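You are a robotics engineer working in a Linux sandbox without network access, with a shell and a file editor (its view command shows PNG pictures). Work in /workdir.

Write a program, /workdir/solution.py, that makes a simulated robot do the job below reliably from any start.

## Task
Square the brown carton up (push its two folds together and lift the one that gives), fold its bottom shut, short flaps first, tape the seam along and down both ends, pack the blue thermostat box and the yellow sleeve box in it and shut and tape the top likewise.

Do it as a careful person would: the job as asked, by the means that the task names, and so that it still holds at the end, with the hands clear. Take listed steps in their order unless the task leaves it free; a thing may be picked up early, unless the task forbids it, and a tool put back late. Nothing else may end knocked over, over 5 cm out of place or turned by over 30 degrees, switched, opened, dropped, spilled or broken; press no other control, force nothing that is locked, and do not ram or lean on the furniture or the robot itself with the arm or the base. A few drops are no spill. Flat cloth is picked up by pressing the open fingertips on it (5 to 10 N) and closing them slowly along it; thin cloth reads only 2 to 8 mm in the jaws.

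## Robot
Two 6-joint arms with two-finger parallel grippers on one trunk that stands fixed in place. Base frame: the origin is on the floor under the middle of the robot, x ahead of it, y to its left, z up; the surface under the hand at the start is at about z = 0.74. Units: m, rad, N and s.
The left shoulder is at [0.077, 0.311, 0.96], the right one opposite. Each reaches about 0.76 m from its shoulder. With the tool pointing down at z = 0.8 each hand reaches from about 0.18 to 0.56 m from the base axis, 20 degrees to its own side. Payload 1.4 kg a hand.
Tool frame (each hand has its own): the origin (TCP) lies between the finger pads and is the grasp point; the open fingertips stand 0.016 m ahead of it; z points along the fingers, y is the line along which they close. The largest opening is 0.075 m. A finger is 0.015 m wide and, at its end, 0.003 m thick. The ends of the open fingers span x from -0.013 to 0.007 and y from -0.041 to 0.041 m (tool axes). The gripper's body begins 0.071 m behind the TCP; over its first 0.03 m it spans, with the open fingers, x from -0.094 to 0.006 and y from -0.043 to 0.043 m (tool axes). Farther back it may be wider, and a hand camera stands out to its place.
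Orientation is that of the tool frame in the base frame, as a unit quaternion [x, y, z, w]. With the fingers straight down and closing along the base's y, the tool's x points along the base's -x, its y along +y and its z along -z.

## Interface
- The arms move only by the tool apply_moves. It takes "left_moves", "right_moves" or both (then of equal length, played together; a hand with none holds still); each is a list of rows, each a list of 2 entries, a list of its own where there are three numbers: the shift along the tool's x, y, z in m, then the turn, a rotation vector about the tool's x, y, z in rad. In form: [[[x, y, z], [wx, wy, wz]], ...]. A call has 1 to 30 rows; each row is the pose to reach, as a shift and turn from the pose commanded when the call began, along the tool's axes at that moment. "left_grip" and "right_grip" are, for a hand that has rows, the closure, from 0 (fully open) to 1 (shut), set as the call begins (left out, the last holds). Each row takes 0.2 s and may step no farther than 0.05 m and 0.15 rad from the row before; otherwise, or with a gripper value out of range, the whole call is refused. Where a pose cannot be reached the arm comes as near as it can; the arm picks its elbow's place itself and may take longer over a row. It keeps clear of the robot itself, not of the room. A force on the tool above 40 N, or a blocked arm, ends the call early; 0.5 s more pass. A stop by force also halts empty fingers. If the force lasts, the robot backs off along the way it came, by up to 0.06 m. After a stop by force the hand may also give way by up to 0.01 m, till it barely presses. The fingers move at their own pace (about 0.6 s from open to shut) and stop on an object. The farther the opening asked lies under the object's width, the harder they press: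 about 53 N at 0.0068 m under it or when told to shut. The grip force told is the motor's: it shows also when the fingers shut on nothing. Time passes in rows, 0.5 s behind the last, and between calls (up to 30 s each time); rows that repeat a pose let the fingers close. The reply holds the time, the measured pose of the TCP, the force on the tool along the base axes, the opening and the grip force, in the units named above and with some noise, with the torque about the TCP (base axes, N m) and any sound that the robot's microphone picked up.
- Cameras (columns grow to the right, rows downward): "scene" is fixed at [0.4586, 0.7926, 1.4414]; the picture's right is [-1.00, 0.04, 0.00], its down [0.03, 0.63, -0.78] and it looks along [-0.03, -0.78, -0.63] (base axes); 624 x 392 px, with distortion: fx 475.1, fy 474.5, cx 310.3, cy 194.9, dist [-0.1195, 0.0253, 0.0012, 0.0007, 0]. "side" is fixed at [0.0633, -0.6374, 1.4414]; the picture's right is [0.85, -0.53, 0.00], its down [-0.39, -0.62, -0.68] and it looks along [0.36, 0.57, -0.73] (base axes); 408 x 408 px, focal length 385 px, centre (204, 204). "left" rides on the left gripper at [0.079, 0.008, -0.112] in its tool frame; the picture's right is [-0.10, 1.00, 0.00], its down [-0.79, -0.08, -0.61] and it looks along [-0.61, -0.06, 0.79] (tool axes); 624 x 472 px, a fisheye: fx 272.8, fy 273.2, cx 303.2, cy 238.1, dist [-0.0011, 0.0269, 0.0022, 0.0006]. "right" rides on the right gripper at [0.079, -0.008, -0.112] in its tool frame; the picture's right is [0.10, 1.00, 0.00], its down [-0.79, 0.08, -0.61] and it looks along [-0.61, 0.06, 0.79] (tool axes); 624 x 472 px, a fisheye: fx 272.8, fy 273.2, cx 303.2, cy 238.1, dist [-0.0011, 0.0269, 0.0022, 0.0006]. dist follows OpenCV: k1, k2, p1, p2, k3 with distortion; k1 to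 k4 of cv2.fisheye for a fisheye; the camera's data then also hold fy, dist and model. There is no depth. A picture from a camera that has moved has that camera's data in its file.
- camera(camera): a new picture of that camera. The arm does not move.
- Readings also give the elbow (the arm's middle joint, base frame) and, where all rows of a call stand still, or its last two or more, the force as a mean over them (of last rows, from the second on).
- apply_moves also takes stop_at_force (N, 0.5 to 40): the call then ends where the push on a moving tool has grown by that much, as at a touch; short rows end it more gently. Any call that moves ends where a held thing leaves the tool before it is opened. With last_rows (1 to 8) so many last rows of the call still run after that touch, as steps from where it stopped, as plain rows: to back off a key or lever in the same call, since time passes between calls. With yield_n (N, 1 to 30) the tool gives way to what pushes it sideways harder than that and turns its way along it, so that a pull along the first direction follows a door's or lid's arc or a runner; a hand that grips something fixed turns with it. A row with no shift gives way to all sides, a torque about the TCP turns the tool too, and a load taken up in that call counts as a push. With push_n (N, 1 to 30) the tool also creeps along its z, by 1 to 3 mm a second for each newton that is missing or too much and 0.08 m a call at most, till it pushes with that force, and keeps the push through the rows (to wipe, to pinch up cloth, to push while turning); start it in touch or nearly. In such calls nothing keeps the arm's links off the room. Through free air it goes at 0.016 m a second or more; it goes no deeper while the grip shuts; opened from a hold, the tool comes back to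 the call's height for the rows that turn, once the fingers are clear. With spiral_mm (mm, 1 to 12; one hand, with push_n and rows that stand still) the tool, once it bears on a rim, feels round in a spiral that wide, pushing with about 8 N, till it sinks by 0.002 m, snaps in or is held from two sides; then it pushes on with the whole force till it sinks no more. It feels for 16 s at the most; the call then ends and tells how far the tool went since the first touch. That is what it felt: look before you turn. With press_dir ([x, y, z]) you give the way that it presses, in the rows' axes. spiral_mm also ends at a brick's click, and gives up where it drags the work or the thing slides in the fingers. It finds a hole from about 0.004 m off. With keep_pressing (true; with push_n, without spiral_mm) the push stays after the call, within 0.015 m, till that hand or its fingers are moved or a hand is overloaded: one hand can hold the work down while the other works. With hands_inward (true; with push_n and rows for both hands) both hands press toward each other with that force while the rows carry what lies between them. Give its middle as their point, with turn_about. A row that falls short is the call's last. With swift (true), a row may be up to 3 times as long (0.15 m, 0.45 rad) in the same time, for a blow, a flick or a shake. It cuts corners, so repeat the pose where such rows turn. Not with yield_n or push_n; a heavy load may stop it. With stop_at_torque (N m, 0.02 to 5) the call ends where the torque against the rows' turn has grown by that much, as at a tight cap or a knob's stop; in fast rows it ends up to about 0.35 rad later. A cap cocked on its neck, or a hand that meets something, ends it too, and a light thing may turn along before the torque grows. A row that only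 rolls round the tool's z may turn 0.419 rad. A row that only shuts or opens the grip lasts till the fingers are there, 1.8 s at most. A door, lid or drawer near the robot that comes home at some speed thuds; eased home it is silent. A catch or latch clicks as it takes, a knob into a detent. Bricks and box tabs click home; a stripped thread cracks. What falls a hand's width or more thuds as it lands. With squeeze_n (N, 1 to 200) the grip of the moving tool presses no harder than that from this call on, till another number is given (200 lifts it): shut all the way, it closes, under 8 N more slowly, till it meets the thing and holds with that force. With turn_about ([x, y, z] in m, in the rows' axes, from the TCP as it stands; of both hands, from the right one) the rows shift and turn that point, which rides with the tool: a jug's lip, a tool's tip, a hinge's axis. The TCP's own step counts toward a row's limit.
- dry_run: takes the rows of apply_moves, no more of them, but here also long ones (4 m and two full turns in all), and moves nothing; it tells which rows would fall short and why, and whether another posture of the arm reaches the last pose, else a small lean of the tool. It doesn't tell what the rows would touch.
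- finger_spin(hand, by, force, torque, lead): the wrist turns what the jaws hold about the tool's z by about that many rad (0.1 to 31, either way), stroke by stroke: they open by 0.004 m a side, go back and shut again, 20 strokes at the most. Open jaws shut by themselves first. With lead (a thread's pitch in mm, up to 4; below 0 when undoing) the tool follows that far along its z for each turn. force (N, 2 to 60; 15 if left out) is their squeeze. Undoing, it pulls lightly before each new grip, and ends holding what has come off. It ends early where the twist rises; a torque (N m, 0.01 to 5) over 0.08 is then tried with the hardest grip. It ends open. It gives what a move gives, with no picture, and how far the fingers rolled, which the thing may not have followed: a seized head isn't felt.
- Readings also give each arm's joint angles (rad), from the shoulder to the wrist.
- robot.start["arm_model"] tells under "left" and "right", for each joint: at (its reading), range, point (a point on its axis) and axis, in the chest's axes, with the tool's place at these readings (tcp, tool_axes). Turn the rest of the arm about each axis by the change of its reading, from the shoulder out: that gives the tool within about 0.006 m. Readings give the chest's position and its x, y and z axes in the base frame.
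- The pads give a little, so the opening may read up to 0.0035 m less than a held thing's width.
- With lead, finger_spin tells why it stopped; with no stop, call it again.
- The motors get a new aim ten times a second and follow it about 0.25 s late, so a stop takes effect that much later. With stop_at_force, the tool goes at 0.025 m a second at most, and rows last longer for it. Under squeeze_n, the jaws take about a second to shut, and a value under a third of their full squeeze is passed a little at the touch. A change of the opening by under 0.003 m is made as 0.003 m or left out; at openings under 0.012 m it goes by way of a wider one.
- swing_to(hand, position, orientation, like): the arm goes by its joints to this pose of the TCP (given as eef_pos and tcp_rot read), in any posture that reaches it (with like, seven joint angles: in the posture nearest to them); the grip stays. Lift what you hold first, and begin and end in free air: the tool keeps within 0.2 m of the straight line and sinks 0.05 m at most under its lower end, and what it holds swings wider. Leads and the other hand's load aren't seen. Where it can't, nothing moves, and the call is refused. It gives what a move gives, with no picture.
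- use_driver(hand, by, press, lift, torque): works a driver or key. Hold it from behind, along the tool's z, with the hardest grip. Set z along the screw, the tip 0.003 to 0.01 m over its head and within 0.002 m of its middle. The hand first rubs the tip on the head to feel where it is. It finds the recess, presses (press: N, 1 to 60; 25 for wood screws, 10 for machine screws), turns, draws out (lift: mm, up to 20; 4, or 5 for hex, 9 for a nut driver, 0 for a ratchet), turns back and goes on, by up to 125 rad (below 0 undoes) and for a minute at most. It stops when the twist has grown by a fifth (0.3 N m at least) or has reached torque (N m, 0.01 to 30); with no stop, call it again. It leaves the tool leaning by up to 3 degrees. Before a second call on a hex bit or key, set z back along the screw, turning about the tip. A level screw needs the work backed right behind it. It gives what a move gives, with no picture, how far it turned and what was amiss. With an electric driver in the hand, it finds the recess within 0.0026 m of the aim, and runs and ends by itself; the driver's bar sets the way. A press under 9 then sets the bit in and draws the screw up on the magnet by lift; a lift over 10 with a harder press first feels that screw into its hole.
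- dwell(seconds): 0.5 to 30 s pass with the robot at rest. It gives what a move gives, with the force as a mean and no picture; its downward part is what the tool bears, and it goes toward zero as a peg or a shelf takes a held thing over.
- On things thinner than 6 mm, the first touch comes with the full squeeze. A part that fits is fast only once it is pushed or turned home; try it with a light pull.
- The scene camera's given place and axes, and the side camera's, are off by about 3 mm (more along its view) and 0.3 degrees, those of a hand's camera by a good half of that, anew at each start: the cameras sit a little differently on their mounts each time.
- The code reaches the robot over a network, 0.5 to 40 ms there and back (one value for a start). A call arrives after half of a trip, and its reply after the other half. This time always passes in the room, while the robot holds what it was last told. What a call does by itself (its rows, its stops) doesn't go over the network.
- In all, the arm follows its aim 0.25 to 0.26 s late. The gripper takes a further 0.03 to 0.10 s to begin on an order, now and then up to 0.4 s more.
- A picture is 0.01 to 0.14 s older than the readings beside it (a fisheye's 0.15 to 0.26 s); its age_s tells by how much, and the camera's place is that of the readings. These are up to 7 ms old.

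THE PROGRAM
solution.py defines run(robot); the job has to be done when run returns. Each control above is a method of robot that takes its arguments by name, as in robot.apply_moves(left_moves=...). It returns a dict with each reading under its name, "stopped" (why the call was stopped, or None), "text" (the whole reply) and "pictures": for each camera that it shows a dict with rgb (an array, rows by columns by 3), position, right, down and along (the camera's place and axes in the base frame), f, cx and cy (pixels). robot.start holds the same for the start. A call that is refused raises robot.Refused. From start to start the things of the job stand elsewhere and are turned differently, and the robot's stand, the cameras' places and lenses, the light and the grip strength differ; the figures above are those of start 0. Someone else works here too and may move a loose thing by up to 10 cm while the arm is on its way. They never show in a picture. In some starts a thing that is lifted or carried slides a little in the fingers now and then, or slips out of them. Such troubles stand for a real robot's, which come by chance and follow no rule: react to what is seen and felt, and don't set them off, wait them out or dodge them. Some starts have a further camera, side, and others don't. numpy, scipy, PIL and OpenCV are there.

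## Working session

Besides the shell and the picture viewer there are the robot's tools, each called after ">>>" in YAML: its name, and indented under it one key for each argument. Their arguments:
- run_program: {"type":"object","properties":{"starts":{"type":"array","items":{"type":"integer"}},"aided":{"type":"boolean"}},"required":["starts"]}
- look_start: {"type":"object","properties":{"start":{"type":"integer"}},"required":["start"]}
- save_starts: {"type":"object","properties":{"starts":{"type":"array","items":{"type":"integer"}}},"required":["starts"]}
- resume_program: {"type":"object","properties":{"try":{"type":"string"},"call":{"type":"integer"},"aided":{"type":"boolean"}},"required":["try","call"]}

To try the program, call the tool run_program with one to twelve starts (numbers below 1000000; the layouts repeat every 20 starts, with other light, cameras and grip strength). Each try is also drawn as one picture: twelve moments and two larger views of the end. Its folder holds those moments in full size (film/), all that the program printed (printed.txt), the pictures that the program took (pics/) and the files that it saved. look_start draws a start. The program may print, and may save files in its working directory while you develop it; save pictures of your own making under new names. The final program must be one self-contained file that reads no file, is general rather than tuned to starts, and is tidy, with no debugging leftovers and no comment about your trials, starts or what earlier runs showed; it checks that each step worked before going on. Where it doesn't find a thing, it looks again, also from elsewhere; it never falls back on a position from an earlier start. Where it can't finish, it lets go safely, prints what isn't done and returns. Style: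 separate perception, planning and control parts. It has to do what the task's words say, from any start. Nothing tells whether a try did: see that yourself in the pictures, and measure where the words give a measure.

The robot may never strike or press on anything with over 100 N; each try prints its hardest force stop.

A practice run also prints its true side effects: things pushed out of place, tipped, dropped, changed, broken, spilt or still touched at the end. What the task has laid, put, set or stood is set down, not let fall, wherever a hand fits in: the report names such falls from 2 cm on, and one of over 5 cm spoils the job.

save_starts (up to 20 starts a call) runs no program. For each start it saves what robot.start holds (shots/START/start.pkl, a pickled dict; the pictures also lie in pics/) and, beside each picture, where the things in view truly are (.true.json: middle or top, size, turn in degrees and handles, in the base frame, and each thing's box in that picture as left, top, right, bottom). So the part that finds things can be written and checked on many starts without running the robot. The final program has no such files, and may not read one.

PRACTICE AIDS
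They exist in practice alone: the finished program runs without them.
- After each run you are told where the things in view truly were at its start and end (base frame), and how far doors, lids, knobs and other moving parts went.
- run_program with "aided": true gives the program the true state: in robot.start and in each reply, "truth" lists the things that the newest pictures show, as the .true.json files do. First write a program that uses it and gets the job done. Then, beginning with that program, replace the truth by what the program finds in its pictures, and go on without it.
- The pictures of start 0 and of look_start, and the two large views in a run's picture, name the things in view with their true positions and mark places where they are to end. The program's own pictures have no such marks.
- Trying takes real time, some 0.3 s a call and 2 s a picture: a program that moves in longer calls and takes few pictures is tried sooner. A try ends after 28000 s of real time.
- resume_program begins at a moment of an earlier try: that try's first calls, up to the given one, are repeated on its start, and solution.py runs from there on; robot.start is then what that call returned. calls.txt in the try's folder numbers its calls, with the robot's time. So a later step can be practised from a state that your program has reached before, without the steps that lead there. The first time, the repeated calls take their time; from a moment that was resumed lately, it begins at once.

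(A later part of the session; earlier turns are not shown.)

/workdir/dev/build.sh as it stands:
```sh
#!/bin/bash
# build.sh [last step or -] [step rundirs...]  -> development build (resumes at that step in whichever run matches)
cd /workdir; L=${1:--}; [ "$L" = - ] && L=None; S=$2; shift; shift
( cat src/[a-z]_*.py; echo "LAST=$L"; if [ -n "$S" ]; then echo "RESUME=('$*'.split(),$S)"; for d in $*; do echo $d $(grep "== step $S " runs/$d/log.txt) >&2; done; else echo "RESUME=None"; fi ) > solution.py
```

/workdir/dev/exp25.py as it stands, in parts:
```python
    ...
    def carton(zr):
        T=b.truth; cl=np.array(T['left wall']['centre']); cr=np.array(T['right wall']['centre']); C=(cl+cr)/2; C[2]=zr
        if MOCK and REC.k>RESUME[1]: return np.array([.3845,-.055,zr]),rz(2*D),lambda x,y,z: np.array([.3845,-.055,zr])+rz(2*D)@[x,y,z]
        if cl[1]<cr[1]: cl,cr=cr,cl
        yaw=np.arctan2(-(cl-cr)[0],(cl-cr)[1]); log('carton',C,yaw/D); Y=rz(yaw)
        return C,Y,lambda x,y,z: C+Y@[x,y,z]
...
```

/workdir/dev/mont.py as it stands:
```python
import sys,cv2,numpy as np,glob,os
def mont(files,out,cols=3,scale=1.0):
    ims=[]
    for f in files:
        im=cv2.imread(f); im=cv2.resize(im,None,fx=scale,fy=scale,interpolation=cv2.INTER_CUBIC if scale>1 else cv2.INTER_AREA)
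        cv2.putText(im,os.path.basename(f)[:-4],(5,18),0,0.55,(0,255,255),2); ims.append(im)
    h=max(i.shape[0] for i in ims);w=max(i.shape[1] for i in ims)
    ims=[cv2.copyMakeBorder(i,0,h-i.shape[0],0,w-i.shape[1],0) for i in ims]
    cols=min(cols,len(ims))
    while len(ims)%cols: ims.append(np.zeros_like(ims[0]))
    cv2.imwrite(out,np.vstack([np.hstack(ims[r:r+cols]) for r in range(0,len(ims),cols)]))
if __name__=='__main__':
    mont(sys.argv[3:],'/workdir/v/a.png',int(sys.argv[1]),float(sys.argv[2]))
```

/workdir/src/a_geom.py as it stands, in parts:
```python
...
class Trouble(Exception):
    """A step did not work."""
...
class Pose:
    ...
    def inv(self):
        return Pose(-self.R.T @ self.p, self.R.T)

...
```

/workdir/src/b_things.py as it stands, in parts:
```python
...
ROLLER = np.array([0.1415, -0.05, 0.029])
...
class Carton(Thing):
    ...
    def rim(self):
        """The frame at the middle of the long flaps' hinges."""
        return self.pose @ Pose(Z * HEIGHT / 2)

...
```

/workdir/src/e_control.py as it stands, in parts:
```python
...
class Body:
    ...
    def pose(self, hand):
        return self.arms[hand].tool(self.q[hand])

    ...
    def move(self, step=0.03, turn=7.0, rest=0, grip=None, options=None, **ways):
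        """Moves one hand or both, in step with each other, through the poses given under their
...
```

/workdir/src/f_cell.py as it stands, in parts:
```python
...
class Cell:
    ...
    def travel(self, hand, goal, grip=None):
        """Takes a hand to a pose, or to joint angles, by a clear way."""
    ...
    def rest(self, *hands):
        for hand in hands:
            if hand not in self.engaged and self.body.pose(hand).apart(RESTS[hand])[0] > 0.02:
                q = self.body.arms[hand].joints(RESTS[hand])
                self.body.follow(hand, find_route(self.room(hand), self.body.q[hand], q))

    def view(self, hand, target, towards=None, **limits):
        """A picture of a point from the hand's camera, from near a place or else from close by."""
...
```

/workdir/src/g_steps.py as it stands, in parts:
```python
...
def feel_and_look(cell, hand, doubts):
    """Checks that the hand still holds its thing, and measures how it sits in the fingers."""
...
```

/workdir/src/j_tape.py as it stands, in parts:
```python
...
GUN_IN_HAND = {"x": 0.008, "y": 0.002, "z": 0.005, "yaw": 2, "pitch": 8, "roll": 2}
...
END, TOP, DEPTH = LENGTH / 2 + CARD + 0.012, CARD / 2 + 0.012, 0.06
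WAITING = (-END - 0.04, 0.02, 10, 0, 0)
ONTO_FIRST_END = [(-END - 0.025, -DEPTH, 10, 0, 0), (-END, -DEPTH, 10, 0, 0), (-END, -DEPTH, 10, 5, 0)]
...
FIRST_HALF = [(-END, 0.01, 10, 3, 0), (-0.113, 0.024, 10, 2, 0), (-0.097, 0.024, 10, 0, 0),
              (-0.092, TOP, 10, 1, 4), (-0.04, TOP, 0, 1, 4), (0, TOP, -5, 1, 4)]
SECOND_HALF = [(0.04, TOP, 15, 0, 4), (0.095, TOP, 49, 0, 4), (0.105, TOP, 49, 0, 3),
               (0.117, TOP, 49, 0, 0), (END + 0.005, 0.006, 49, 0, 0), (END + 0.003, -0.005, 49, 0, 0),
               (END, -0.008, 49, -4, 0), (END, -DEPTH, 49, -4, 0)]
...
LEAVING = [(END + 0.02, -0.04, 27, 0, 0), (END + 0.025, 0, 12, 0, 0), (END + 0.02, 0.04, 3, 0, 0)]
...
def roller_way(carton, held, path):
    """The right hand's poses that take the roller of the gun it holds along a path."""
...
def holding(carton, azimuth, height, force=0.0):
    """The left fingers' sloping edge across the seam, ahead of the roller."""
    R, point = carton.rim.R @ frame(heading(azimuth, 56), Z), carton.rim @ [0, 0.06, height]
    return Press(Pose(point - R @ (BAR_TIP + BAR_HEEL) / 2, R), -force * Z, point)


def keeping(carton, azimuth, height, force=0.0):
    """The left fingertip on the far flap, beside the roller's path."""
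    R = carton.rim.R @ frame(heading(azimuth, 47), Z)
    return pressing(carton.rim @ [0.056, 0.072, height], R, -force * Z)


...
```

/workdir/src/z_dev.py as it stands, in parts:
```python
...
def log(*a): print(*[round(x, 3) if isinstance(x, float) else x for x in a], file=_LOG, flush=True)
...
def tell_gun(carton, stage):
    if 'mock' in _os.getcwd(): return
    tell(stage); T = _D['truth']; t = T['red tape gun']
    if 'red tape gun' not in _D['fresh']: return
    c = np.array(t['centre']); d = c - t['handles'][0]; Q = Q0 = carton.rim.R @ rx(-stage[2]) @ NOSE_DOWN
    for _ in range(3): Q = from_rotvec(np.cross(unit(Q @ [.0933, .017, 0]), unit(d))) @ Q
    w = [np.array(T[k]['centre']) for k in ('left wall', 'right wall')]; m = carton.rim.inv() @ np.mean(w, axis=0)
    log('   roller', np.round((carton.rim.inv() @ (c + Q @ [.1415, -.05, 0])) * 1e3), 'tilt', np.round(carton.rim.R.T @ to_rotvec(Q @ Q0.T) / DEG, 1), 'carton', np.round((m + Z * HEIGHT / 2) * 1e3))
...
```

>>> resume_program:
  try: "061_start19"
  call: 284
  aided: true

```text
start 19: the program ran to its end; ended at 772 s after 166 calls; force stops 0; side effects: none; picture: runs/062_start19/film.png
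truly, at the start (base frame, m): brown carton middle [0.4, -0.152, 0.742], turned -87.0 degrees; blue thermostat box middle [0.406, 0.105, 0.76], turned -89.0 degrees; brown carton inside top [0.356, -0.154, 0.818], turned -87.0 degrees; yellow sleeve box middle [0.52, 0.207, 0.76], turned -124.0 degrees; brown carton left bottom flap middle [0.314, -0.127, 0.748], turned to 0.0 degrees (shut 90.0, open 0.0); brown carton front bottom flap middle [0.312, -0.157, 0.742], turned to 0.0 degrees (shut 90.0, open 0.0); brown carton left wall middle [0.399, -0.122, 0.748], turned to 2.0 degrees (shut 90.0, open 0.0); brown carton back bottom flap middle [0.32, -0.306, 0.751], turned to 0.0 degrees (shut 90.0, open 0.0); brown carton left top flap middle [0.484, -0.118, 0.748], turned to 0.0 degrees (shut 90.0, open 0.0); brown carton back wall middle [0.408, -0.302, 0.751], turned to 178.0 degrees (shut 90.0, open 0.0); brown carton front top flap middle [0.489, -0.147, 0.742], turned to 0.0 degrees (shut 90.0, open 0.0); brown carton right bottom flap middle [0.325, -0.336, 0.744], turned to -0.0 degrees (shut 90.0, open 0.0); brown carton right wall middle [0.41, -0.332, 0.744], turned to 2.0 degrees (shut 90.0, open 0.0); brown carton back top flap middle [0.497, -0.297, 0.751], turned to 0.0 degrees (shut 90.0, open 0.0)
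truly, at the end (base frame, m): brown carton middle [0.48, -0.077, 0.792], turned -60.0 degrees; blue thermostat box middle [0.417, -0.122, 0.807], turned -60.0 degrees; red tape gun middle [0.514, -0.575, 0.769], turned 17.0 degrees; brown carton right top flap middle [0.447, -0.175, 0.839], turned to 90.0 degrees (shut 90.0, open 0.0); brown carton back wall middle [0.347, -0.155, 0.792], turned to 90.4 degrees (shut 90.0, open 0.0); brown carton back top flap middle [0.38, -0.136, 0.843], turned to 90.3 degrees (shut 90.0, open 0.0); brown carton right wall middle [0.467, -0.208, 0.792], turned to 89.6 degrees (shut 90.0, open 0.0); brown carton right bottom flap middle [0.447, -0.175, 0.745], turned to 89.7 degrees (shut 90.0, open 0.0); brown carton back bottom flap middle [0.38, -0.136, 0.742], turned to 90.0 degrees (shut 90.0, open 0.0); brown carton front top flap middle [0.446, -0.096, 0.843], turned to 90.3 degrees (shut 90.0, open 0.0)
truly, parts that move: brown carton left bottom flap turns from 90 (shut) to 0 (open) degrees: 0 at the start, 0 to 90 on the way, 89.7 at the end; brown carton front bottom flap turns from 90 (shut) to 0 (open) degrees: 0 at the start, 0 to 90.3 on the way, 90 at the end; brown carton left wall turns from 90 (shut) to 0 (open) degrees: 2 at the start, 2 to 89.7 on the way, 89.6 at the end; brown carton back bottom flap turns from 90 (shut) to 0 (open) degrees: 0 at the start, 0 to 90.3 on the way, 90 at the end; brown carton left top flap turns from 90 (shut) to 0 (open) degrees: 0 at the start, -1.4 to 98.2 on the way, 90 at the end; brown carton back wall turns from 90 (shut) to 0 (open) degrees: 178 at the start, 90.3 to 178 on the way, 90.4 at the end; brown carton front top flap turns from 90 (shut) to 0 (open) degrees: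 0 at the start, -5.1 to 90.3 on the way, 90.3 at the end; brown carton right bottom flap turns from 90 (shut) to 0 (open) degrees: -0 at the start, -0 to 90 on the way, 89.7 at the end
```

```bash
cd /workdir && W=200 dev/lg 062_start19 12 '^T|^#|!!|TEXT|==|choose|^\{|roller|styles'
```

```text
== step 12 pack at call 305 t=487 real=81
choose take the yellow sleeve box (0, 0, 0, 0) 0.038
# [310] fit3 yellow q=1.00 sc1/1 le67/67 x=0.502 y=0.204 yaw=-0 sd2.5 err [-2.  0.  0.] yaw -0.5 tilt 0
# [318] fit4 carton q=0.96 sc13/13 le62/65 ri17/18 x=0.364 y=-0.007 yaw=20 near=3 left=-2 far=-2 right=0 sd3.6  f[-2 -2  0] n[-3 -1  0] l[-1 -1  0] r[-2 -2  0] | bbf=90 fbf=90 lbf=90 lw=90 rbf=90
# [319] fit5 yellow q=1.00 le38/38 x=-0.001 y=-0.000 z=0.033 yaw=180 pitch=-2 sd1.1 err [ 1.  1. -0.] yaw -0.1 tilt 13
T [321] in [0.438, 0.021, 0.792] -70.0 90 bbf=90 fbf=90 lbf=90 lw=90 rw=90
T [324] out [0.438, 0.021, 0.792] -70.0 90 bbf=90 fbf=90 lbf=90 lw=90 rbf=90 rw=90
{'name': 'yellow sleeve box', 'centre': [0.367, -0.011, 0.767], 'size': [0.135, 0.054, 0.04], 'yaw': 110.0, 'tilt': 0, 'foot_top_z': [0.747, 0.787]}
# [326] fit6 yellow q=0.97 le37/38 ri0/0 x=0.366 y=-0.009 yaw=-70 z=0.012 sd4.3 err [-1.  2.  5.] yaw 0.1 tilt 0
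choose take the blue thermostat box (0, 0, 0, 0) 0.018
# [329] fit7 blue t q=1.00 sc0/0 le67/67 x=0.336 y=0.204 yaw=-0 sd2.5 err [-2.  1.  0.] yaw -0.4 tilt 0
# [336] fit8 carton q=0.97 sc13/13 le62/64 ri17/18 x=0.363 y=-0.008 yaw=20 near=4 left=-3 far=-2 right=1 sd3.7  f[-3 -3  0] n[-3 -2  0] l[-2 -2  0] r[-3 -2  0] | bbf=90 fbf=90 lbf=90 lw=90 rbf=90
# [337] fit9 blue t q=1.00 le39/39 x=-0.001 y=-0.000 z=0.033 yaw=180 pitch=-1 sd1.1 err [ 1.  0. -1.] yaw -0.3 tilt 14
T [339] in [0.438, 0.021, 0.792] -70.0 90 bbf=90 fbf=90 lbf=90 lw=90 rbf=90 rw=90
T [342] out [0.438, 0.021, 0.792] -70.0 90 bbf=90 fbf=90 lbf=90 lw=90 rbf=90 rw=90
{'name': 'blue thermostat box', 'centre': [0.367, -0.013, 0.807], 'size': [0.135, 0.054, 0.04], 'yaw': -70.0, 'tilt': 0, 'foot_top_z': [0.787, 0.827]}
# [344] fit10 blue t q=1.00 le52/52 ri0/0 x=0.368 y=-0.014 yaw=-70 z=0.049 sd2.9 err [ 1. -1.  2.] yaw -0.2 tilt 0
== step 13 fold_flaps at call 344 t=554 real=166
choose fold the short flaps (90, 12) 0.016
# [349] fit11 carton q=0.90 sc20/20 le93/106 ri65/72 x=0.365 y=-0.005 yaw=20 near=2 left=-1 far=-1 right=-0 sd1.8  f[-1  0  0] n[-2  0  0] l[-1  0  0] r[-1  0  0] | bbf=90 fbf=90 lbf=90 lw=90 rbf=90
choose fold the short flaps (90, 12) 0.016
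T [352] bar [0.432, 0.028, 0.792] -73.0 90 bbf=90 fbf=90 lbf=90 ltf=98 lw=90 rbf=90 rtf=98 rw=90
choose fold the near flap (25, 0) 0.01
# [355] fit12 carton q=0.92 sc21/21 le80/89 x=0.359 y=0.005 yaw=18 near=1 left=90 far=-1 right=90 sd3.4  f[ 0 -1  0] n[ 0 -1  0] l[ 0 -1  0] r[0 0 0] | bbf=90 fbf=90 lbf=90 ltf=98 lw=90 rbf=90 rtf=98
choose fold the near flap (20, 0) 0.01
T [361] down [0.436, 0.03, 0.792] -73.0 90 bbf=90 btf=80 fbf=90 lbf=90 ltf=89 lw=90 rbf=90 rtf=89 rw=90
choose fold the far flap (20, 15) 0.013
# [365] fit13 carton q=1.00 sc26/26 ri105/105 x=0.363 y=0.008 yaw=18 near=44 left=90 far=-3 right=90 sd2.6  f[ 0 -1  0] n[0 1 0] l[0 0 0] r[0 0 0] | bbf=90 btf=43 fbf=90 lbf=90 ltf=86 lw=90 rbf=90 rtf
choose fold the far flap (20, 15) 0.013
T [369] down [0.435, 0.032, 0.792] -72.0 90 bbf=90 btf=44 fbf=90 ftf=80 lbf=90 ltf=89 lw=90 rtf=89 rw=90
T [373] far up [0.434, 0.031, 0.792] -73.0 90 bbf=90 btf=44 fbf=90 ftf=39 lbf=90 ltf=86 lw=90 rtf=87 rw=90
choose tape the carton (0.41, -0.12, 30) 0.022
T [378] carried [0.48, -0.077, 0.792] -60.0 90 bbf=90 btf=40 fbf=90 ftf=39 lbf=90 ltf=86 lw=90 rtf=86 rw=90
== step 14 tape_seam at call 378 t=626 real=296
# [380] fit14 tape g q=0.86 sc16/16 ri8/12 x=0.477 y=-0.584 yaw=34 sd4.1 err [-1. -0.  0.] yaw 0.4 tilt 0 handle [-1.  0.  0.]
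# [384] fit15 tape g q=0.99 ri55/56 sc15/15 si22/22 x=0.478 y=-0.583 yaw=34 sd2.5 err [-0.  1.  0.] yaw 0.4 tilt 0 handle [-0.  1.  0.]
# [391] fit16 carton q=0.96 sc37/38 le84/89 ri33/33 x=0.413 y=-0.116 yaw=30 near=40 left=90 far=39 right=90 sd2.2  f[ 0 -1  0] n[-1  0  0] l[0 0 0] r[-1 -1  0] | bbf=90 btf=40 fbf=90 ftf=39 ltf=86 lw=
styles 0.017 -151 -134
# [395] fit17 carton q=0.95 sc44/45 le98/107 ri34/34 x=0.411 y=-0.112 yaw=30 near=90 left=90 far=90 right=90 sd2.1  f[-1  3  0] n[-2  5  0] l[-2  4  0] r[-2  3  0] | bbf=90 btf=90 fbf=90 ftf=90 ltf=90
# [398] fit18 tape g q=1.00 sc0/0 ri76/76 x=0.475 y=-0.585 yaw=34 sd2.4 err [-3. -1.  0.] yaw 0.0 tilt 0 handle [-4. -1.  0.]
# [404] fit19 tape g q=1.00 ri49/49 x=0.058 y=-0.017 z=0.039 yaw=-0 pitch=-15 roll=180 sd1.4 err [ 4. -1. -2.] yaw -4.2 tilt 92 handle [ 5. -1. -3.]
T [406] (-0.1456, -0.06, 10, 0, 0) [0.48, -0.077, 0.792] -60.0 90 btf=90 ftf=90 ltf=90 lw=90 rbf=90 rtf=90 rw=90
   roller [   2. -147.  -52.] tilt [-0.9 -1.2  0.4] carton [-0. -4. -0.]
   TEXT ['heard: rip']
T [408] (-0.1206, -0.06, 10, 5, 0) [0.48, -0.077, 0.792] -60.0 90 btf=90 ftf=90 ltf=90 lw=90 rbf=90 rtf=90 rw=90
   roller [   5. -126.  -55.] tilt [-1.9 -1.4  0.5] carton [-0. -4. -0.]
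   TEXT ['heard: snap, rip, rip']
T [410] (-0.1206, -0.005, 10, 5, 0) [0.48, -0.077, 0.792] -60.0 90 btf=90 ftf=90 ltf=90 lw=90 rbf=90 rtf=90 rw=90
   roller [   1. -126.   -3.] tilt [-2.4 -1.1  0.4] carton [-0. -4. -0.]
   TEXT ['heard: rip, rip, rip']
T [412] (0, 0.0138, -5, 1, 4) [0.48, -0.077, 0.792] -60.0 90 btf=90 ftf=90 ltf=90 lw=90 rbf=90 rtf=90 rw=90
   roller [ 2.  4. 13.] tilt [-0.1 -1.   0.1] carton [-0. -4. -0.]
   TEXT ['heard: rip, rip']
   TEXT ['heard: rip, rip, rip']
T [416] (0.095, 0.0138, 49, 0, 4) [0.48, -0.077, 0.792] -60.0 90 btf=90 ftf=90 ltf=90 lw=90 rbf=90 rtf=90 rw=90
   roller [-6. 88. 14.] tilt [-2.4  0.2 -0.4] carton [-0. -4. -0.]
   TEXT ['heard: rip, rip, snap, rip']
T [418] (0.1206, -0.06, 49, -4, 0) [0.48, -0.077, 0.792] -60.0 90 btf=90 ftf=90 ltf=90 lw=90 rbf=90 rtf=90 rw=90
   roller [ -1. 116. -59.] tilt [-1.5 -0.3  0.6] carton [ 0. -4. -0.]
   TEXT ['heard: rip, snap']
T [420] (0.1206, -0.06, 31, -4, 0) [0.48, -0.077, 0.792] -60.0 90 btf=90 ftf=90 ltf=90 lw=90 rbf=90 rtf=90 rw=90
   roller [  5. 122. -55.] tilt [-0.6 -1.2  1. ] carton [ 0. -4. -0.]
# [425] fit20 tape g q=0.98 ri47/48 x=0.060 y=-0.018 z=0.038 yaw=0 pitch=-14 roll=181 sd1.5 err [-0.  2.  2.] yaw 0.1 tilt 1 handle [0. 1. 0.]
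# [431] fit21 tape g q=1.00 sc0/0 ri78/78 x=0.474 y=-0.588 yaw=33 sd2.3 err [-3. -1.  0.] yaw 0.4 tilt 0 handle [-3. -1.  0.]
== step 15 put_gun_back at call 431 t=742 real=503
# [435] fit22 tape g q=1.00 sc2/2 ri65/65 x=0.478 y=-0.585 yaw=34 sd2.4 err [1. 2. 0.] yaw 0.7 tilt 0 handle [1. 2. 0.]
# [439] fit23 tape g q=0.92 ri46/50 x=-0.045 y=0.017 z=0.054 yaw=180 pitch=-27 roll=180 sd1.5 err [2. 1. 2.] yaw 0.1 tilt 0 handle [2. 1. 0.]
# [445] fit24 tape g q=1.00 sc5/5 ri70/70 x=0.514 y=-0.577 yaw=17 sd2.4 err [-0. -2.  0.] yaw -0.4 tilt 0 handle [-1. -1.  0.]
== step 16 clear_hands at call 445 t=764 real=527
== step 17 end at call 447 t=772 real=532
```

View /workdir/runs/062_start19/film.png

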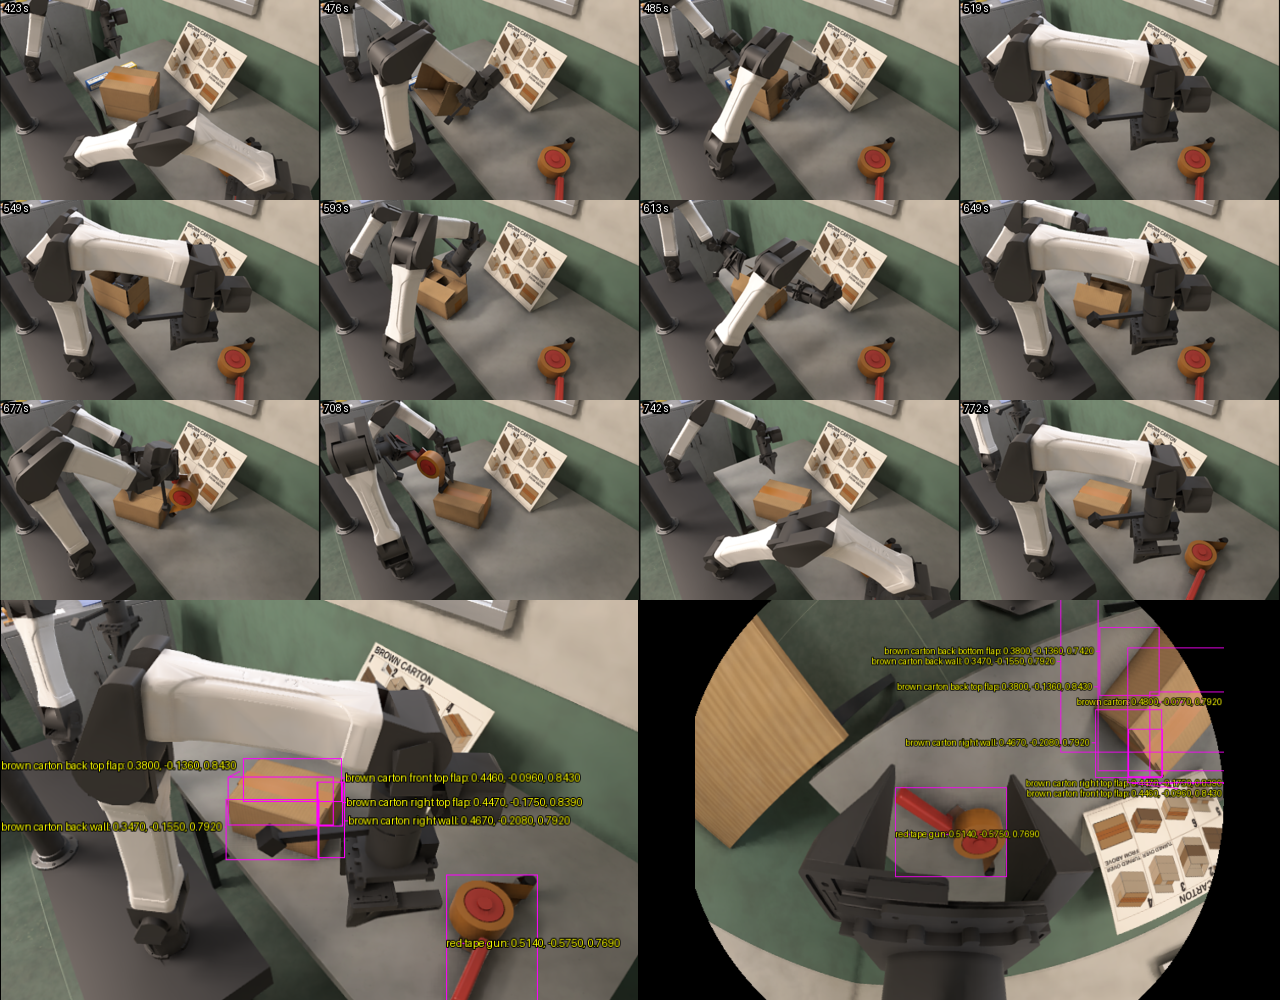

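```bash
cd /workdir
cat > src/x_exp.py <<'E'
def clear_hands(cell):
    c = cell.things["carton"]
    for hand, s in (("right", -1), ("left", 1)):
        cell.view(hand, c.rim @ [0, s * 0.105, -0.04], c.rim @ [0, s * 0.3, 0.06], near=0.14, far=0.3, steepness=15)
        cell.view(hand, c.rim @ [0, s * 0.06, 0], c.rim @ [0, s * 0.15, 0.2], near=0.14, far=0.3)
        cell.rest(hand)
E
dev/build.sh - 16 062_start19
```

```text
062_start19 == step 16 clear_hands at call 445 t=764 real=527
```

>>> resume_program:
  try: "062_start19"
  call: 445

```text
start 19: the program ran to its end; ended at 793 s after 15 calls; force stops 0; side effects: none; picture: runs/063_start19/film.png
truly, at the start (base frame, m): brown carton middle [0.4, -0.152, 0.742], turned -87.0 degrees; blue thermostat box middle [0.406, 0.105, 0.76], turned -89.0 degrees; brown carton inside top [0.356, -0.154, 0.818], turned -87.0 degrees; yellow sleeve box middle [0.52, 0.207, 0.76], turned -124.0 degrees; brown carton left bottom flap middle [0.314, -0.127, 0.748], turned to 0.0 degrees (shut 90.0, open 0.0); brown carton front bottom flap middle [0.312, -0.157, 0.742], turned to 0.0 degrees (shut 90.0, open 0.0); brown carton left wall middle [0.399, -0.122, 0.748], turned to 2.0 degrees (shut 90.0, open 0.0); brown carton back bottom flap middle [0.32, -0.306, 0.751], turned to 0.0 degrees (shut 90.0, open 0.0); brown carton left top flap middle [0.484, -0.118, 0.748], turned to 0.0 degrees (shut 90.0, open 0.0); brown carton back wall middle [0.408, -0.302, 0.751], turned to 178.0 degrees (shut 90.0, open 0.0); brown carton front top flap middle [0.489, -0.147, 0.742], turned to 0.0 degrees (shut 90.0, open 0.0); brown carton right bottom flap middle [0.325, -0.336, 0.744], turned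 to -0.0 degrees (shut 90.0, open 0.0); brown carton right wall middle [0.41, -0.332, 0.744], turned to 2.0 degrees (shut 90.0, open 0.0); brown carton back top flap middle [0.497, -0.297, 0.751], turned to 0.0 degrees (shut 90.0, open 0.0)
truly, at the end (base frame, m): brown carton middle [0.48, -0.077, 0.792], turned -60.0 degrees; blue thermostat box middle [0.417, -0.122, 0.807], turned -60.0 degrees; yellow sleeve box middle [0.417, -0.121, 0.767], turned 120.0 degrees; red tape gun middle [0.514, -0.575, 0.769], turned 17.0 degrees; brown carton right top flap middle [0.447, -0.175, 0.839], turned to 90.0 degrees (shut 90.0, open 0.0); brown carton back wall middle [0.347, -0.155, 0.792], turned to 90.4 degrees (shut 90.0, open 0.0); brown carton back top flap middle [0.38, -0.136, 0.843], turned to 90.3 degrees (shut 90.0, open 0.0); brown carton right wall middle [0.467, -0.208, 0.792], turned to 89.6 degrees (shut 90.0, open 0.0); brown carton back bottom flap middle [0.38, -0.136, 0.742], turned to 90.0 degrees (shut 90.0, open 0.0); brown carton front top flap middle [0.446, -0.096, 0.843], turned to 90.3 degrees (shut 90.0, open 0.0)
truly, parts that move: brown carton left bottom flap turns from 90 (shut) to 0 (open) degrees: 0 at the start, 0 to 0 on the way, 0 at the end; brown carton front bottom flap turns from 90 (shut) to 0 (open) degrees: 0 at the start, 0 to 0 on the way, 0 at the end; brown carton left wall turns from 90 (shut) to 0 (open) degrees: 2 at the start, 2 to 89.6 on the way, 89.6 at the end; brown carton back bottom flap turns from 90 (shut) to 0 (open) degrees: 0 at the start, 0 to 90 on the way, 90 at the end; brown carton left top flap turns from 90 (shut) to 0 (open) degrees: 0 at the start, -1.4 to 98.2 on the way, 90 at the end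; brown carton back wall turns from 90 (shut) to 0 (open) degrees: 178 at the start, 90.4 to 178 on the way, 90.4 at the end; brown carton front top flap turns from 90 (shut) to 0 (open) degrees: 0 at the start, -5.1 to 90.3 on the way, 90.3 at the end; brown carton right bottom flap turns from 90 (shut) to 0 (open) degrees: -0 at the start, -0 to -0 on the way, -0 at the end
```

```bash
cd /workdir && rm src/x_exp.py; python3 dev/mont.py 2 1.1 $(ls runs/063_start19/pics/*.png | sort -t/ -k4 -n | tail -7 | head -4)
```

```text
(no output)
```

View /workdir/v/a.png

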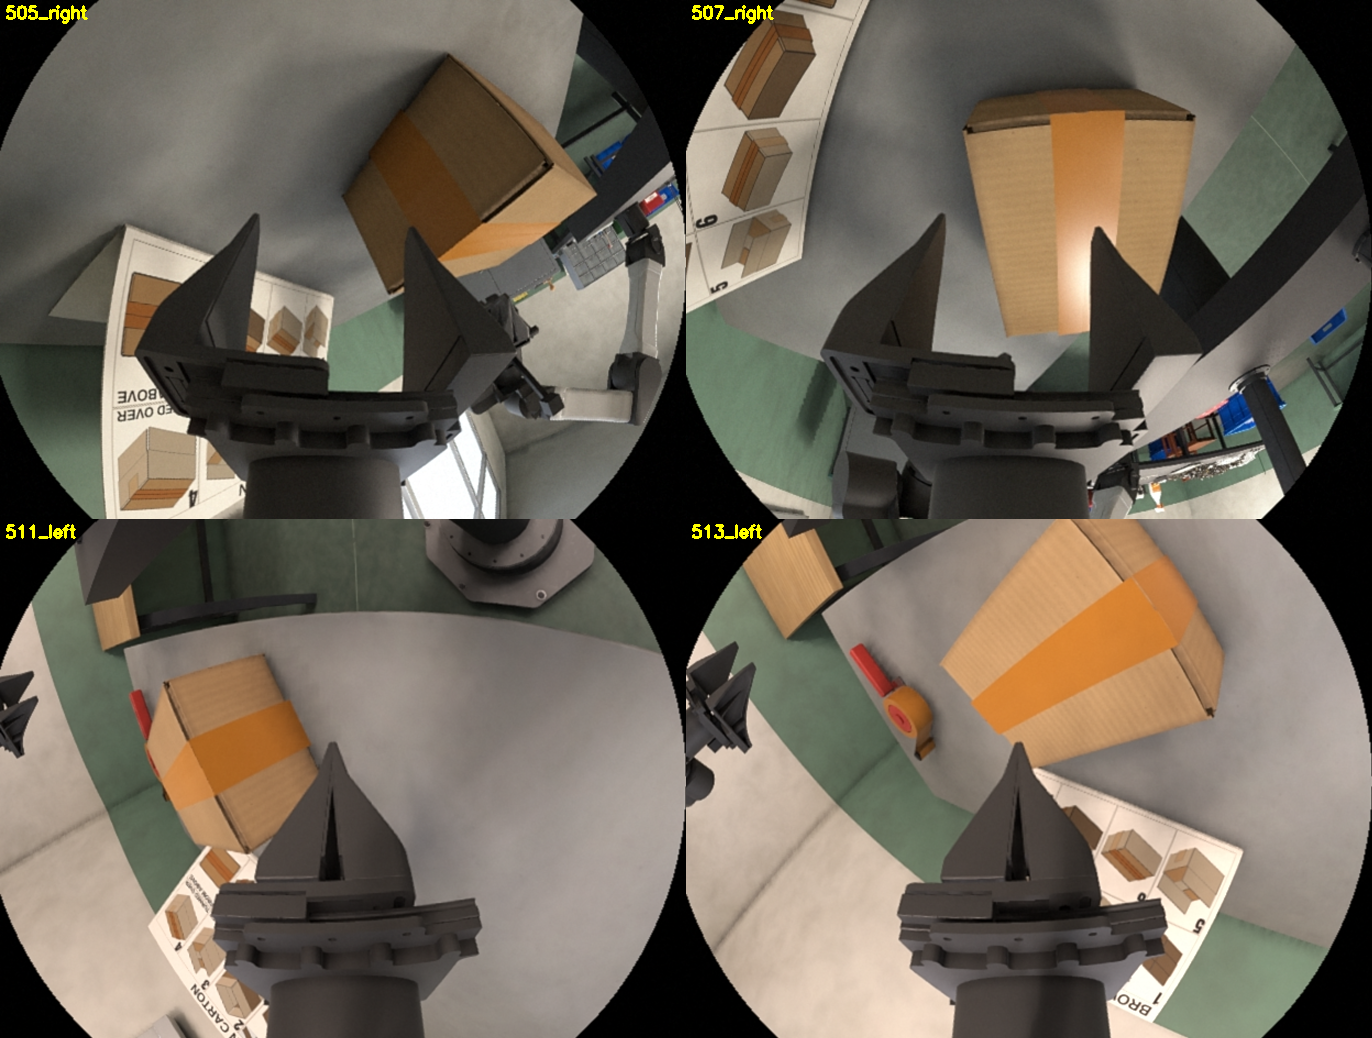

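```bash
cd /workdir && python3 - <<'E'
import cv2,numpy as np
a=cv2.imread('runs/063_start19/pics/505_right.png')[40:270,300:530]; b=cv2.imread('runs/063_start19/pics/511_left.png')[110:310,110:310]
f=lambda im,g: cv2.resize(np.clip(im*g,0,255).astype('uint8'),(640,640),interpolation=cv2.INTER_CUBIC)
cv2.imwrite('v/a.png',np.hstack([f(a,2.2),f(b,1.1)]))
E
W=200 dev/lg 062_start19 14 | sed -n '/\[405\]/,/\[421\]/p' | grep '^ \['
```

```text
 [405] t=677 r [ 0.488 -0.232  0.998] e[ -7.   0. -19.] 5.6d F[-0. -0. -1.] w0.022
 [407] t=681 r [ 0.475 -0.206  0.995] e[  9. -19.  -5.] 8.3d F[ 4. -7. -3.] w0.022
 [409] t=684 r [ 0.474 -0.207  1.049] e[  9. -20.  -9.] 8.4d F[ 4. -5. -8.] w0.022
 [411] t=690 r [ 0.443 -0.15   1.058] e[ 2. -0.  2.] 0.4d F[3. 0. 4.] w0.022
 [413] t=695 l [ 0.421 -0.014  0.855] e[  5. -22.  39.] 12.3d F[ 1. -0. 18.] w0.000
 [414] t=702 r [ 0.374 -0.029  1.06 ] e[ 3. -1.  7.] 1.4d F[ 1. -2.  4.] w0.022
 [415] t=708 r [0.305 0.086 1.015] e[ 2. -5. -2.] 2.7d F[ 1. -5.  1.] w0.022
 [417] t=714 r [0.294 0.107 0.944] e[-5. 20. -2.] 10.6d F[-3.  3. -1.] w0.022
 [419] t=718 r [0.322 0.062 0.984] e[-6. 23.  5.] 10.3d F[-3.  8. -0.] w0.022
 [421] t=722 r [ 0.362 -0.005  1.097] e[ -0.  -2. -17.] 3.7d F[ 1.  5. -2.] w0.022
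```

View /workdir/v/a.png

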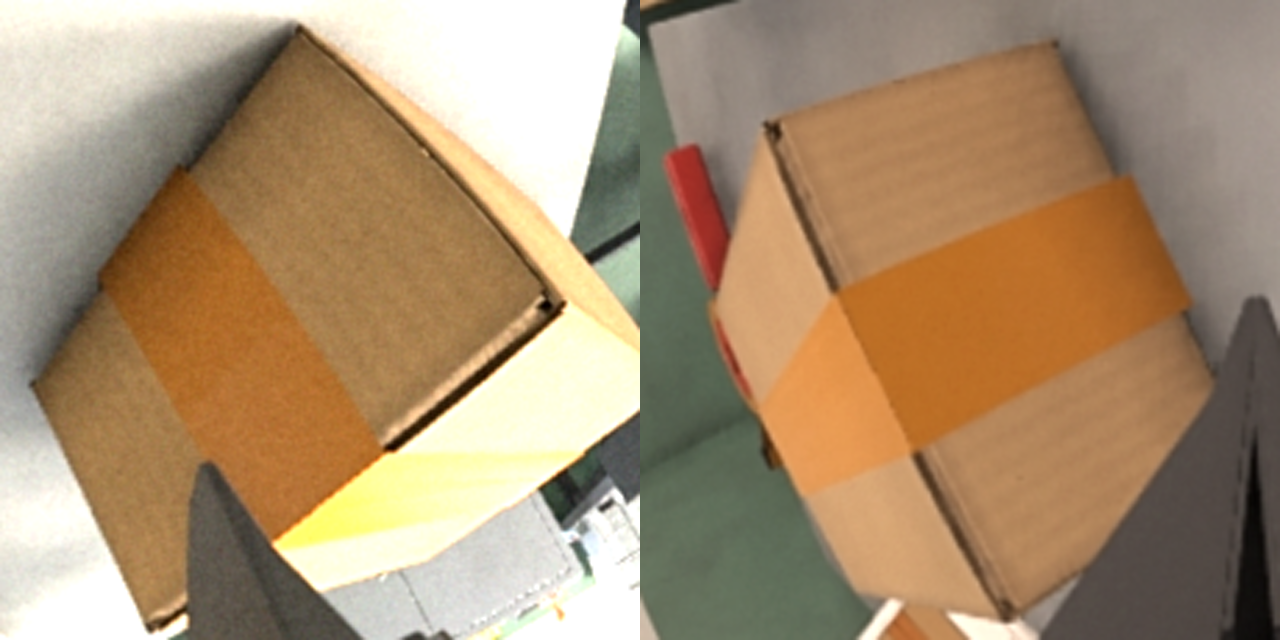

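```bash
cd /workdir && cat > src/x_exp.py <<'E'
def lay_tape(cell, carton, hold, keep):
    body = cell.body
    cell.travel("right", roller_way(carton, cell.held["right"], [WAITING])[0])
    held = feel_and_look(cell, "right", GUN_IN_HAND)
    def roll(path, step=0.005, rest=0, tell=False):
        body.heard = ""
        body.move(step=step, turn=3, rest=rest, right=roller_way(carton, held, path))
        p = carton.rim.inv() @ (body.pose("right") @ held.base @ ROLLER)
        log('R', np.round(path[-1], 3), np.round(p * 1e3), body.heard)
        if tell: tell_gun(carton, path[-1])
    roll([WAITING] + ONTO_FIRST_END[:1], 0.015)
    for s in ONTO_FIRST_END[1:]: roll([s], rest=3)
    for z in np.arange(-0.052, -0.003, 0.008): roll([(-END, z, 10, 5, 0)])
    roll(FIRST_HALF, 0.006)
    body.move(step=0.012, rest=2, left=[holding(carton, hold, height) for height in (0.002, 0.025)] + [
        keeping(carton, keep, *stage) for stage in ((0.025, 0), (0.003, 0), (0.003, 10))])
    roll(SECOND_HALF[:2])
    for s in SECOND_HALF[2:-1]: roll([s])
    for z in np.arange(-0.016, -0.065, -0.008): roll([(END, z, 49, -4, 0)])
    for l in (46, 43, 40, 37, 34, 31): roll([(END, -0.064, l, -4, 0)], tell=l in (46, 40))
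    body.move(step=0.015, right=roller_way(carton, held, LEAVING))
    raise Trouble('end')
E
dev/build.sh - 14 062_start19
```

```text
062_start19 == step 14 tape_seam at call 378 t=626 real=296
```

>>> resume_program:
  try: "062_start19"
  call: 378
  aided: true

```text
start 19: the program ran to its end; ended at 736 s after 65 calls; force stops 0; side effects: carton front top is still touched; tape gun is still touched; picture: runs/064_start19/film.png
truly, at the start (base frame, m): brown carton middle [0.4, -0.152, 0.742], turned -87.0 degrees; blue thermostat box middle [0.406, 0.105, 0.76], turned -89.0 degrees; brown carton inside top [0.356, -0.154, 0.818], turned -87.0 degrees; yellow sleeve box middle [0.52, 0.207, 0.76], turned -124.0 degrees; brown carton left bottom flap middle [0.314, -0.127, 0.748], turned to 0.0 degrees (shut 90.0, open 0.0); brown carton front bottom flap middle [0.312, -0.157, 0.742], turned to 0.0 degrees (shut 90.0, open 0.0); brown carton left wall middle [0.399, -0.122, 0.748], turned to 2.0 degrees (shut 90.0, open 0.0); brown carton back bottom flap middle [0.32, -0.306, 0.751], turned to 0.0 degrees (shut 90.0, open 0.0); brown carton left top flap middle [0.484, -0.118, 0.748], turned to 0.0 degrees (shut 90.0, open 0.0); brown carton back wall middle [0.408, -0.302, 0.751], turned to 178.0 degrees (shut 90.0, open 0.0); brown carton front top flap middle [0.489, -0.147, 0.742], turned to 0.0 degrees (shut 90.0, open 0.0); brown carton right bottom flap middle [0.325, -0.336, 0.744], turned to -0.0 degrees (shut 90.0, open 0.0); brown carton right wall middle [0.41, -0.332, 0.744], turned to 2.0 degrees (shut 90.0, open 0.0); brown carton back top flap middle [0.497, -0.297, 0.751], turned to 0.0 degrees (shut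 90.0, open 0.0)
truly, at the end (base frame, m): brown carton middle [0.48, -0.077, 0.792], turned -60.0 degrees; blue thermostat box middle [0.417, -0.123, 0.807], turned -60.0 degrees; brown carton left top flap middle [0.379, -0.056, 0.839], turned to 90.0 degrees (shut 90.0, open 0.0); brown carton front top flap middle [0.447, -0.096, 0.843], turned to 90.3 degrees (shut 90.0, open 0.0); brown carton left wall middle [0.36, -0.023, 0.792], turned to 89.6 degrees (shut 90.0, open 0.0); red tape gun middle [0.356, -0.022, 1.028], turned -49.0 degrees; brown carton back top flap middle [0.38, -0.136, 0.843], turned to 90.3 degrees (shut 90.0, open 0.0); brown carton right top flap middle [0.447, -0.175, 0.839], turned to 90.0 degrees (shut 90.0, open 0.0); brown carton back wall middle [0.347, -0.155, 0.792], turned to 90.4 degrees (shut 90.0, open 0.0); brown carton right bottom flap middle [0.447, -0.175, 0.745], turned to 89.7 degrees (shut 90.0, open 0.0); brown carton right wall middle [0.467, -0.209, 0.792], turned to 89.6 degrees (shut 90.0, open 0.0); leaflet middle [0.773, -0.123, 0.873], turned -98.0 degrees
truly, parts that move: brown carton left bottom flap turns from 90 (shut) to 0 (open) degrees: 0 at the start, 0 to 0 on the way, 0 at the end; brown carton front bottom flap turns from 90 (shut) to 0 (open) degrees: 0 at the start, 0 to 90 on the way, 90 at the end; brown carton left wall turns from 90 (shut) to 0 (open) degrees: 2 at the start, 2 to 89.6 on the way, 89.6 at the end; brown carton back bottom flap turns from 90 (shut) to 0 (open) degrees: 0 at the start, 0 to 90 on the way, 90 at the end; brown carton left top flap turns from 90 (shut) to 0 (open) degrees: 0 at the start, -1.4 to 98.2 on the way, 90 at the end; brown carton back wall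 turns from 90 (shut) to 0 (open) degrees: 178 at the start, 90.4 to 178 on the way, 90.4 at the end; brown carton front top flap turns from 90 (shut) to 0 (open) degrees: 0 at the start, -5.1 to 90.3 on the way, 90.3 at the end; brown carton right bottom flap turns from 90 (shut) to 0 (open) degrees: -0 at the start, -0 to 89.7 on the way, 89.7 at the end
failed in tape_seam Trouble('end')
```

```bash
cd /workdir && W=200 dev/lg 064_start19 14 '^R|roller|leant'
```

```text
R [-0.146 -0.06  10.     0.     0.   ] [   3. -148.  -55.] 
R [-0.121 -0.06  10.     0.     0.   ] [   4. -126.  -55.] 
R [-0.121 -0.06  10.     5.     0.   ] [   4. -120.  -57.] heard: rip
R [-0.121 -0.052 10.     5.     0.   ] [   2. -120.  -53.] 
R [-0.121 -0.044 10.     5.     0.   ] [   3. -119.  -44.] heard: snap, rip
R [-0.121 -0.036 10.     5.     0.   ] [   3. -119.  -38.] heard: rip
R [-0.121 -0.028 10.     5.     0.   ] [   3. -119.  -29.] 
R [-0.121 -0.02  10.     5.     0.   ] [   3. -120.  -21.] 
R [-0.121 -0.012 10.     5.     0.   ] [   3. -119.  -13.] heard: rip
R [-0.121 -0.004 10.     5.     0.   ] [   2. -120.   -5.] 
R [ 0.     0.014 -5.     1.     4.   ] [ 1.  5. 12.] heard: rip, rip
R [ 0.095  0.014 49.     0.     4.   ] [-3. 87. 15.] heard: rip, ripheard: rip, rip, rip
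R [ 0.105  0.014 49.     0.     3.   ] [  0. 107.  10.] 
R [ 0.117  0.014 49.     0.     0.   ] [  1. 117.  16.] 
R [ 0.126  0.006 49.     0.     0.   ] [ -0. 123.  10.] 
R [ 0.124 -0.005 49.     0.     0.   ] [  1. 122.  -1.] 
R [ 0.121 -0.008 49.    -4.     0.   ] [ -4. 108.  -4.] heard: rip
R [ 0.121 -0.016 49.    -4.     0.   ] [ -4. 109. -10.] 
R [ 0.121 -0.024 49.    -4.     0.   ] [ -4. 109. -19.] heard: rip
R [ 0.121 -0.032 49.    -4.     0.   ] [ -3. 110. -27.] 
R [ 0.121 -0.04  49.    -4.     0.   ] [ -3. 110. -36.] heard: rip
R [ 0.121 -0.048 49.    -4.     0.   ] [ -3. 110. -44.] 
R [ 0.121 -0.056 49.    -4.     0.   ] [ -3. 110. -51.] heard: snap, rip
R [ 0.121 -0.064 49.    -4.     0.   ] [ -3. 110. -60.] 
R [ 0.121 -0.064 46.    -4.     0.   ] [ -2. 110. -62.] heard: rip
   roller [  0. 117. -67.] tilt [-1.2 -0.5  0.7] carton [ 1. -4. -0.]
R [ 0.121 -0.064 43.    -4.     0.   ] [ -2. 109. -62.] 
R [ 0.121 -0.064 40.    -4.     0.   ] [ -1. 109. -62.] heard: snap
   roller [  1. 117. -66.] tilt [-1.3 -0.5  0.6] carton [ 1. -4. -0.]
R [ 0.121 -0.064 37.    -4.     0.   ] [  1. 110. -58.] 
R [ 0.121 -0.064 34.    -4.     0.   ] [  2. 111. -57.] 
R [ 0.121 -0.064 31.    -4.     0.   ] [  7. 115. -55.] 
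```

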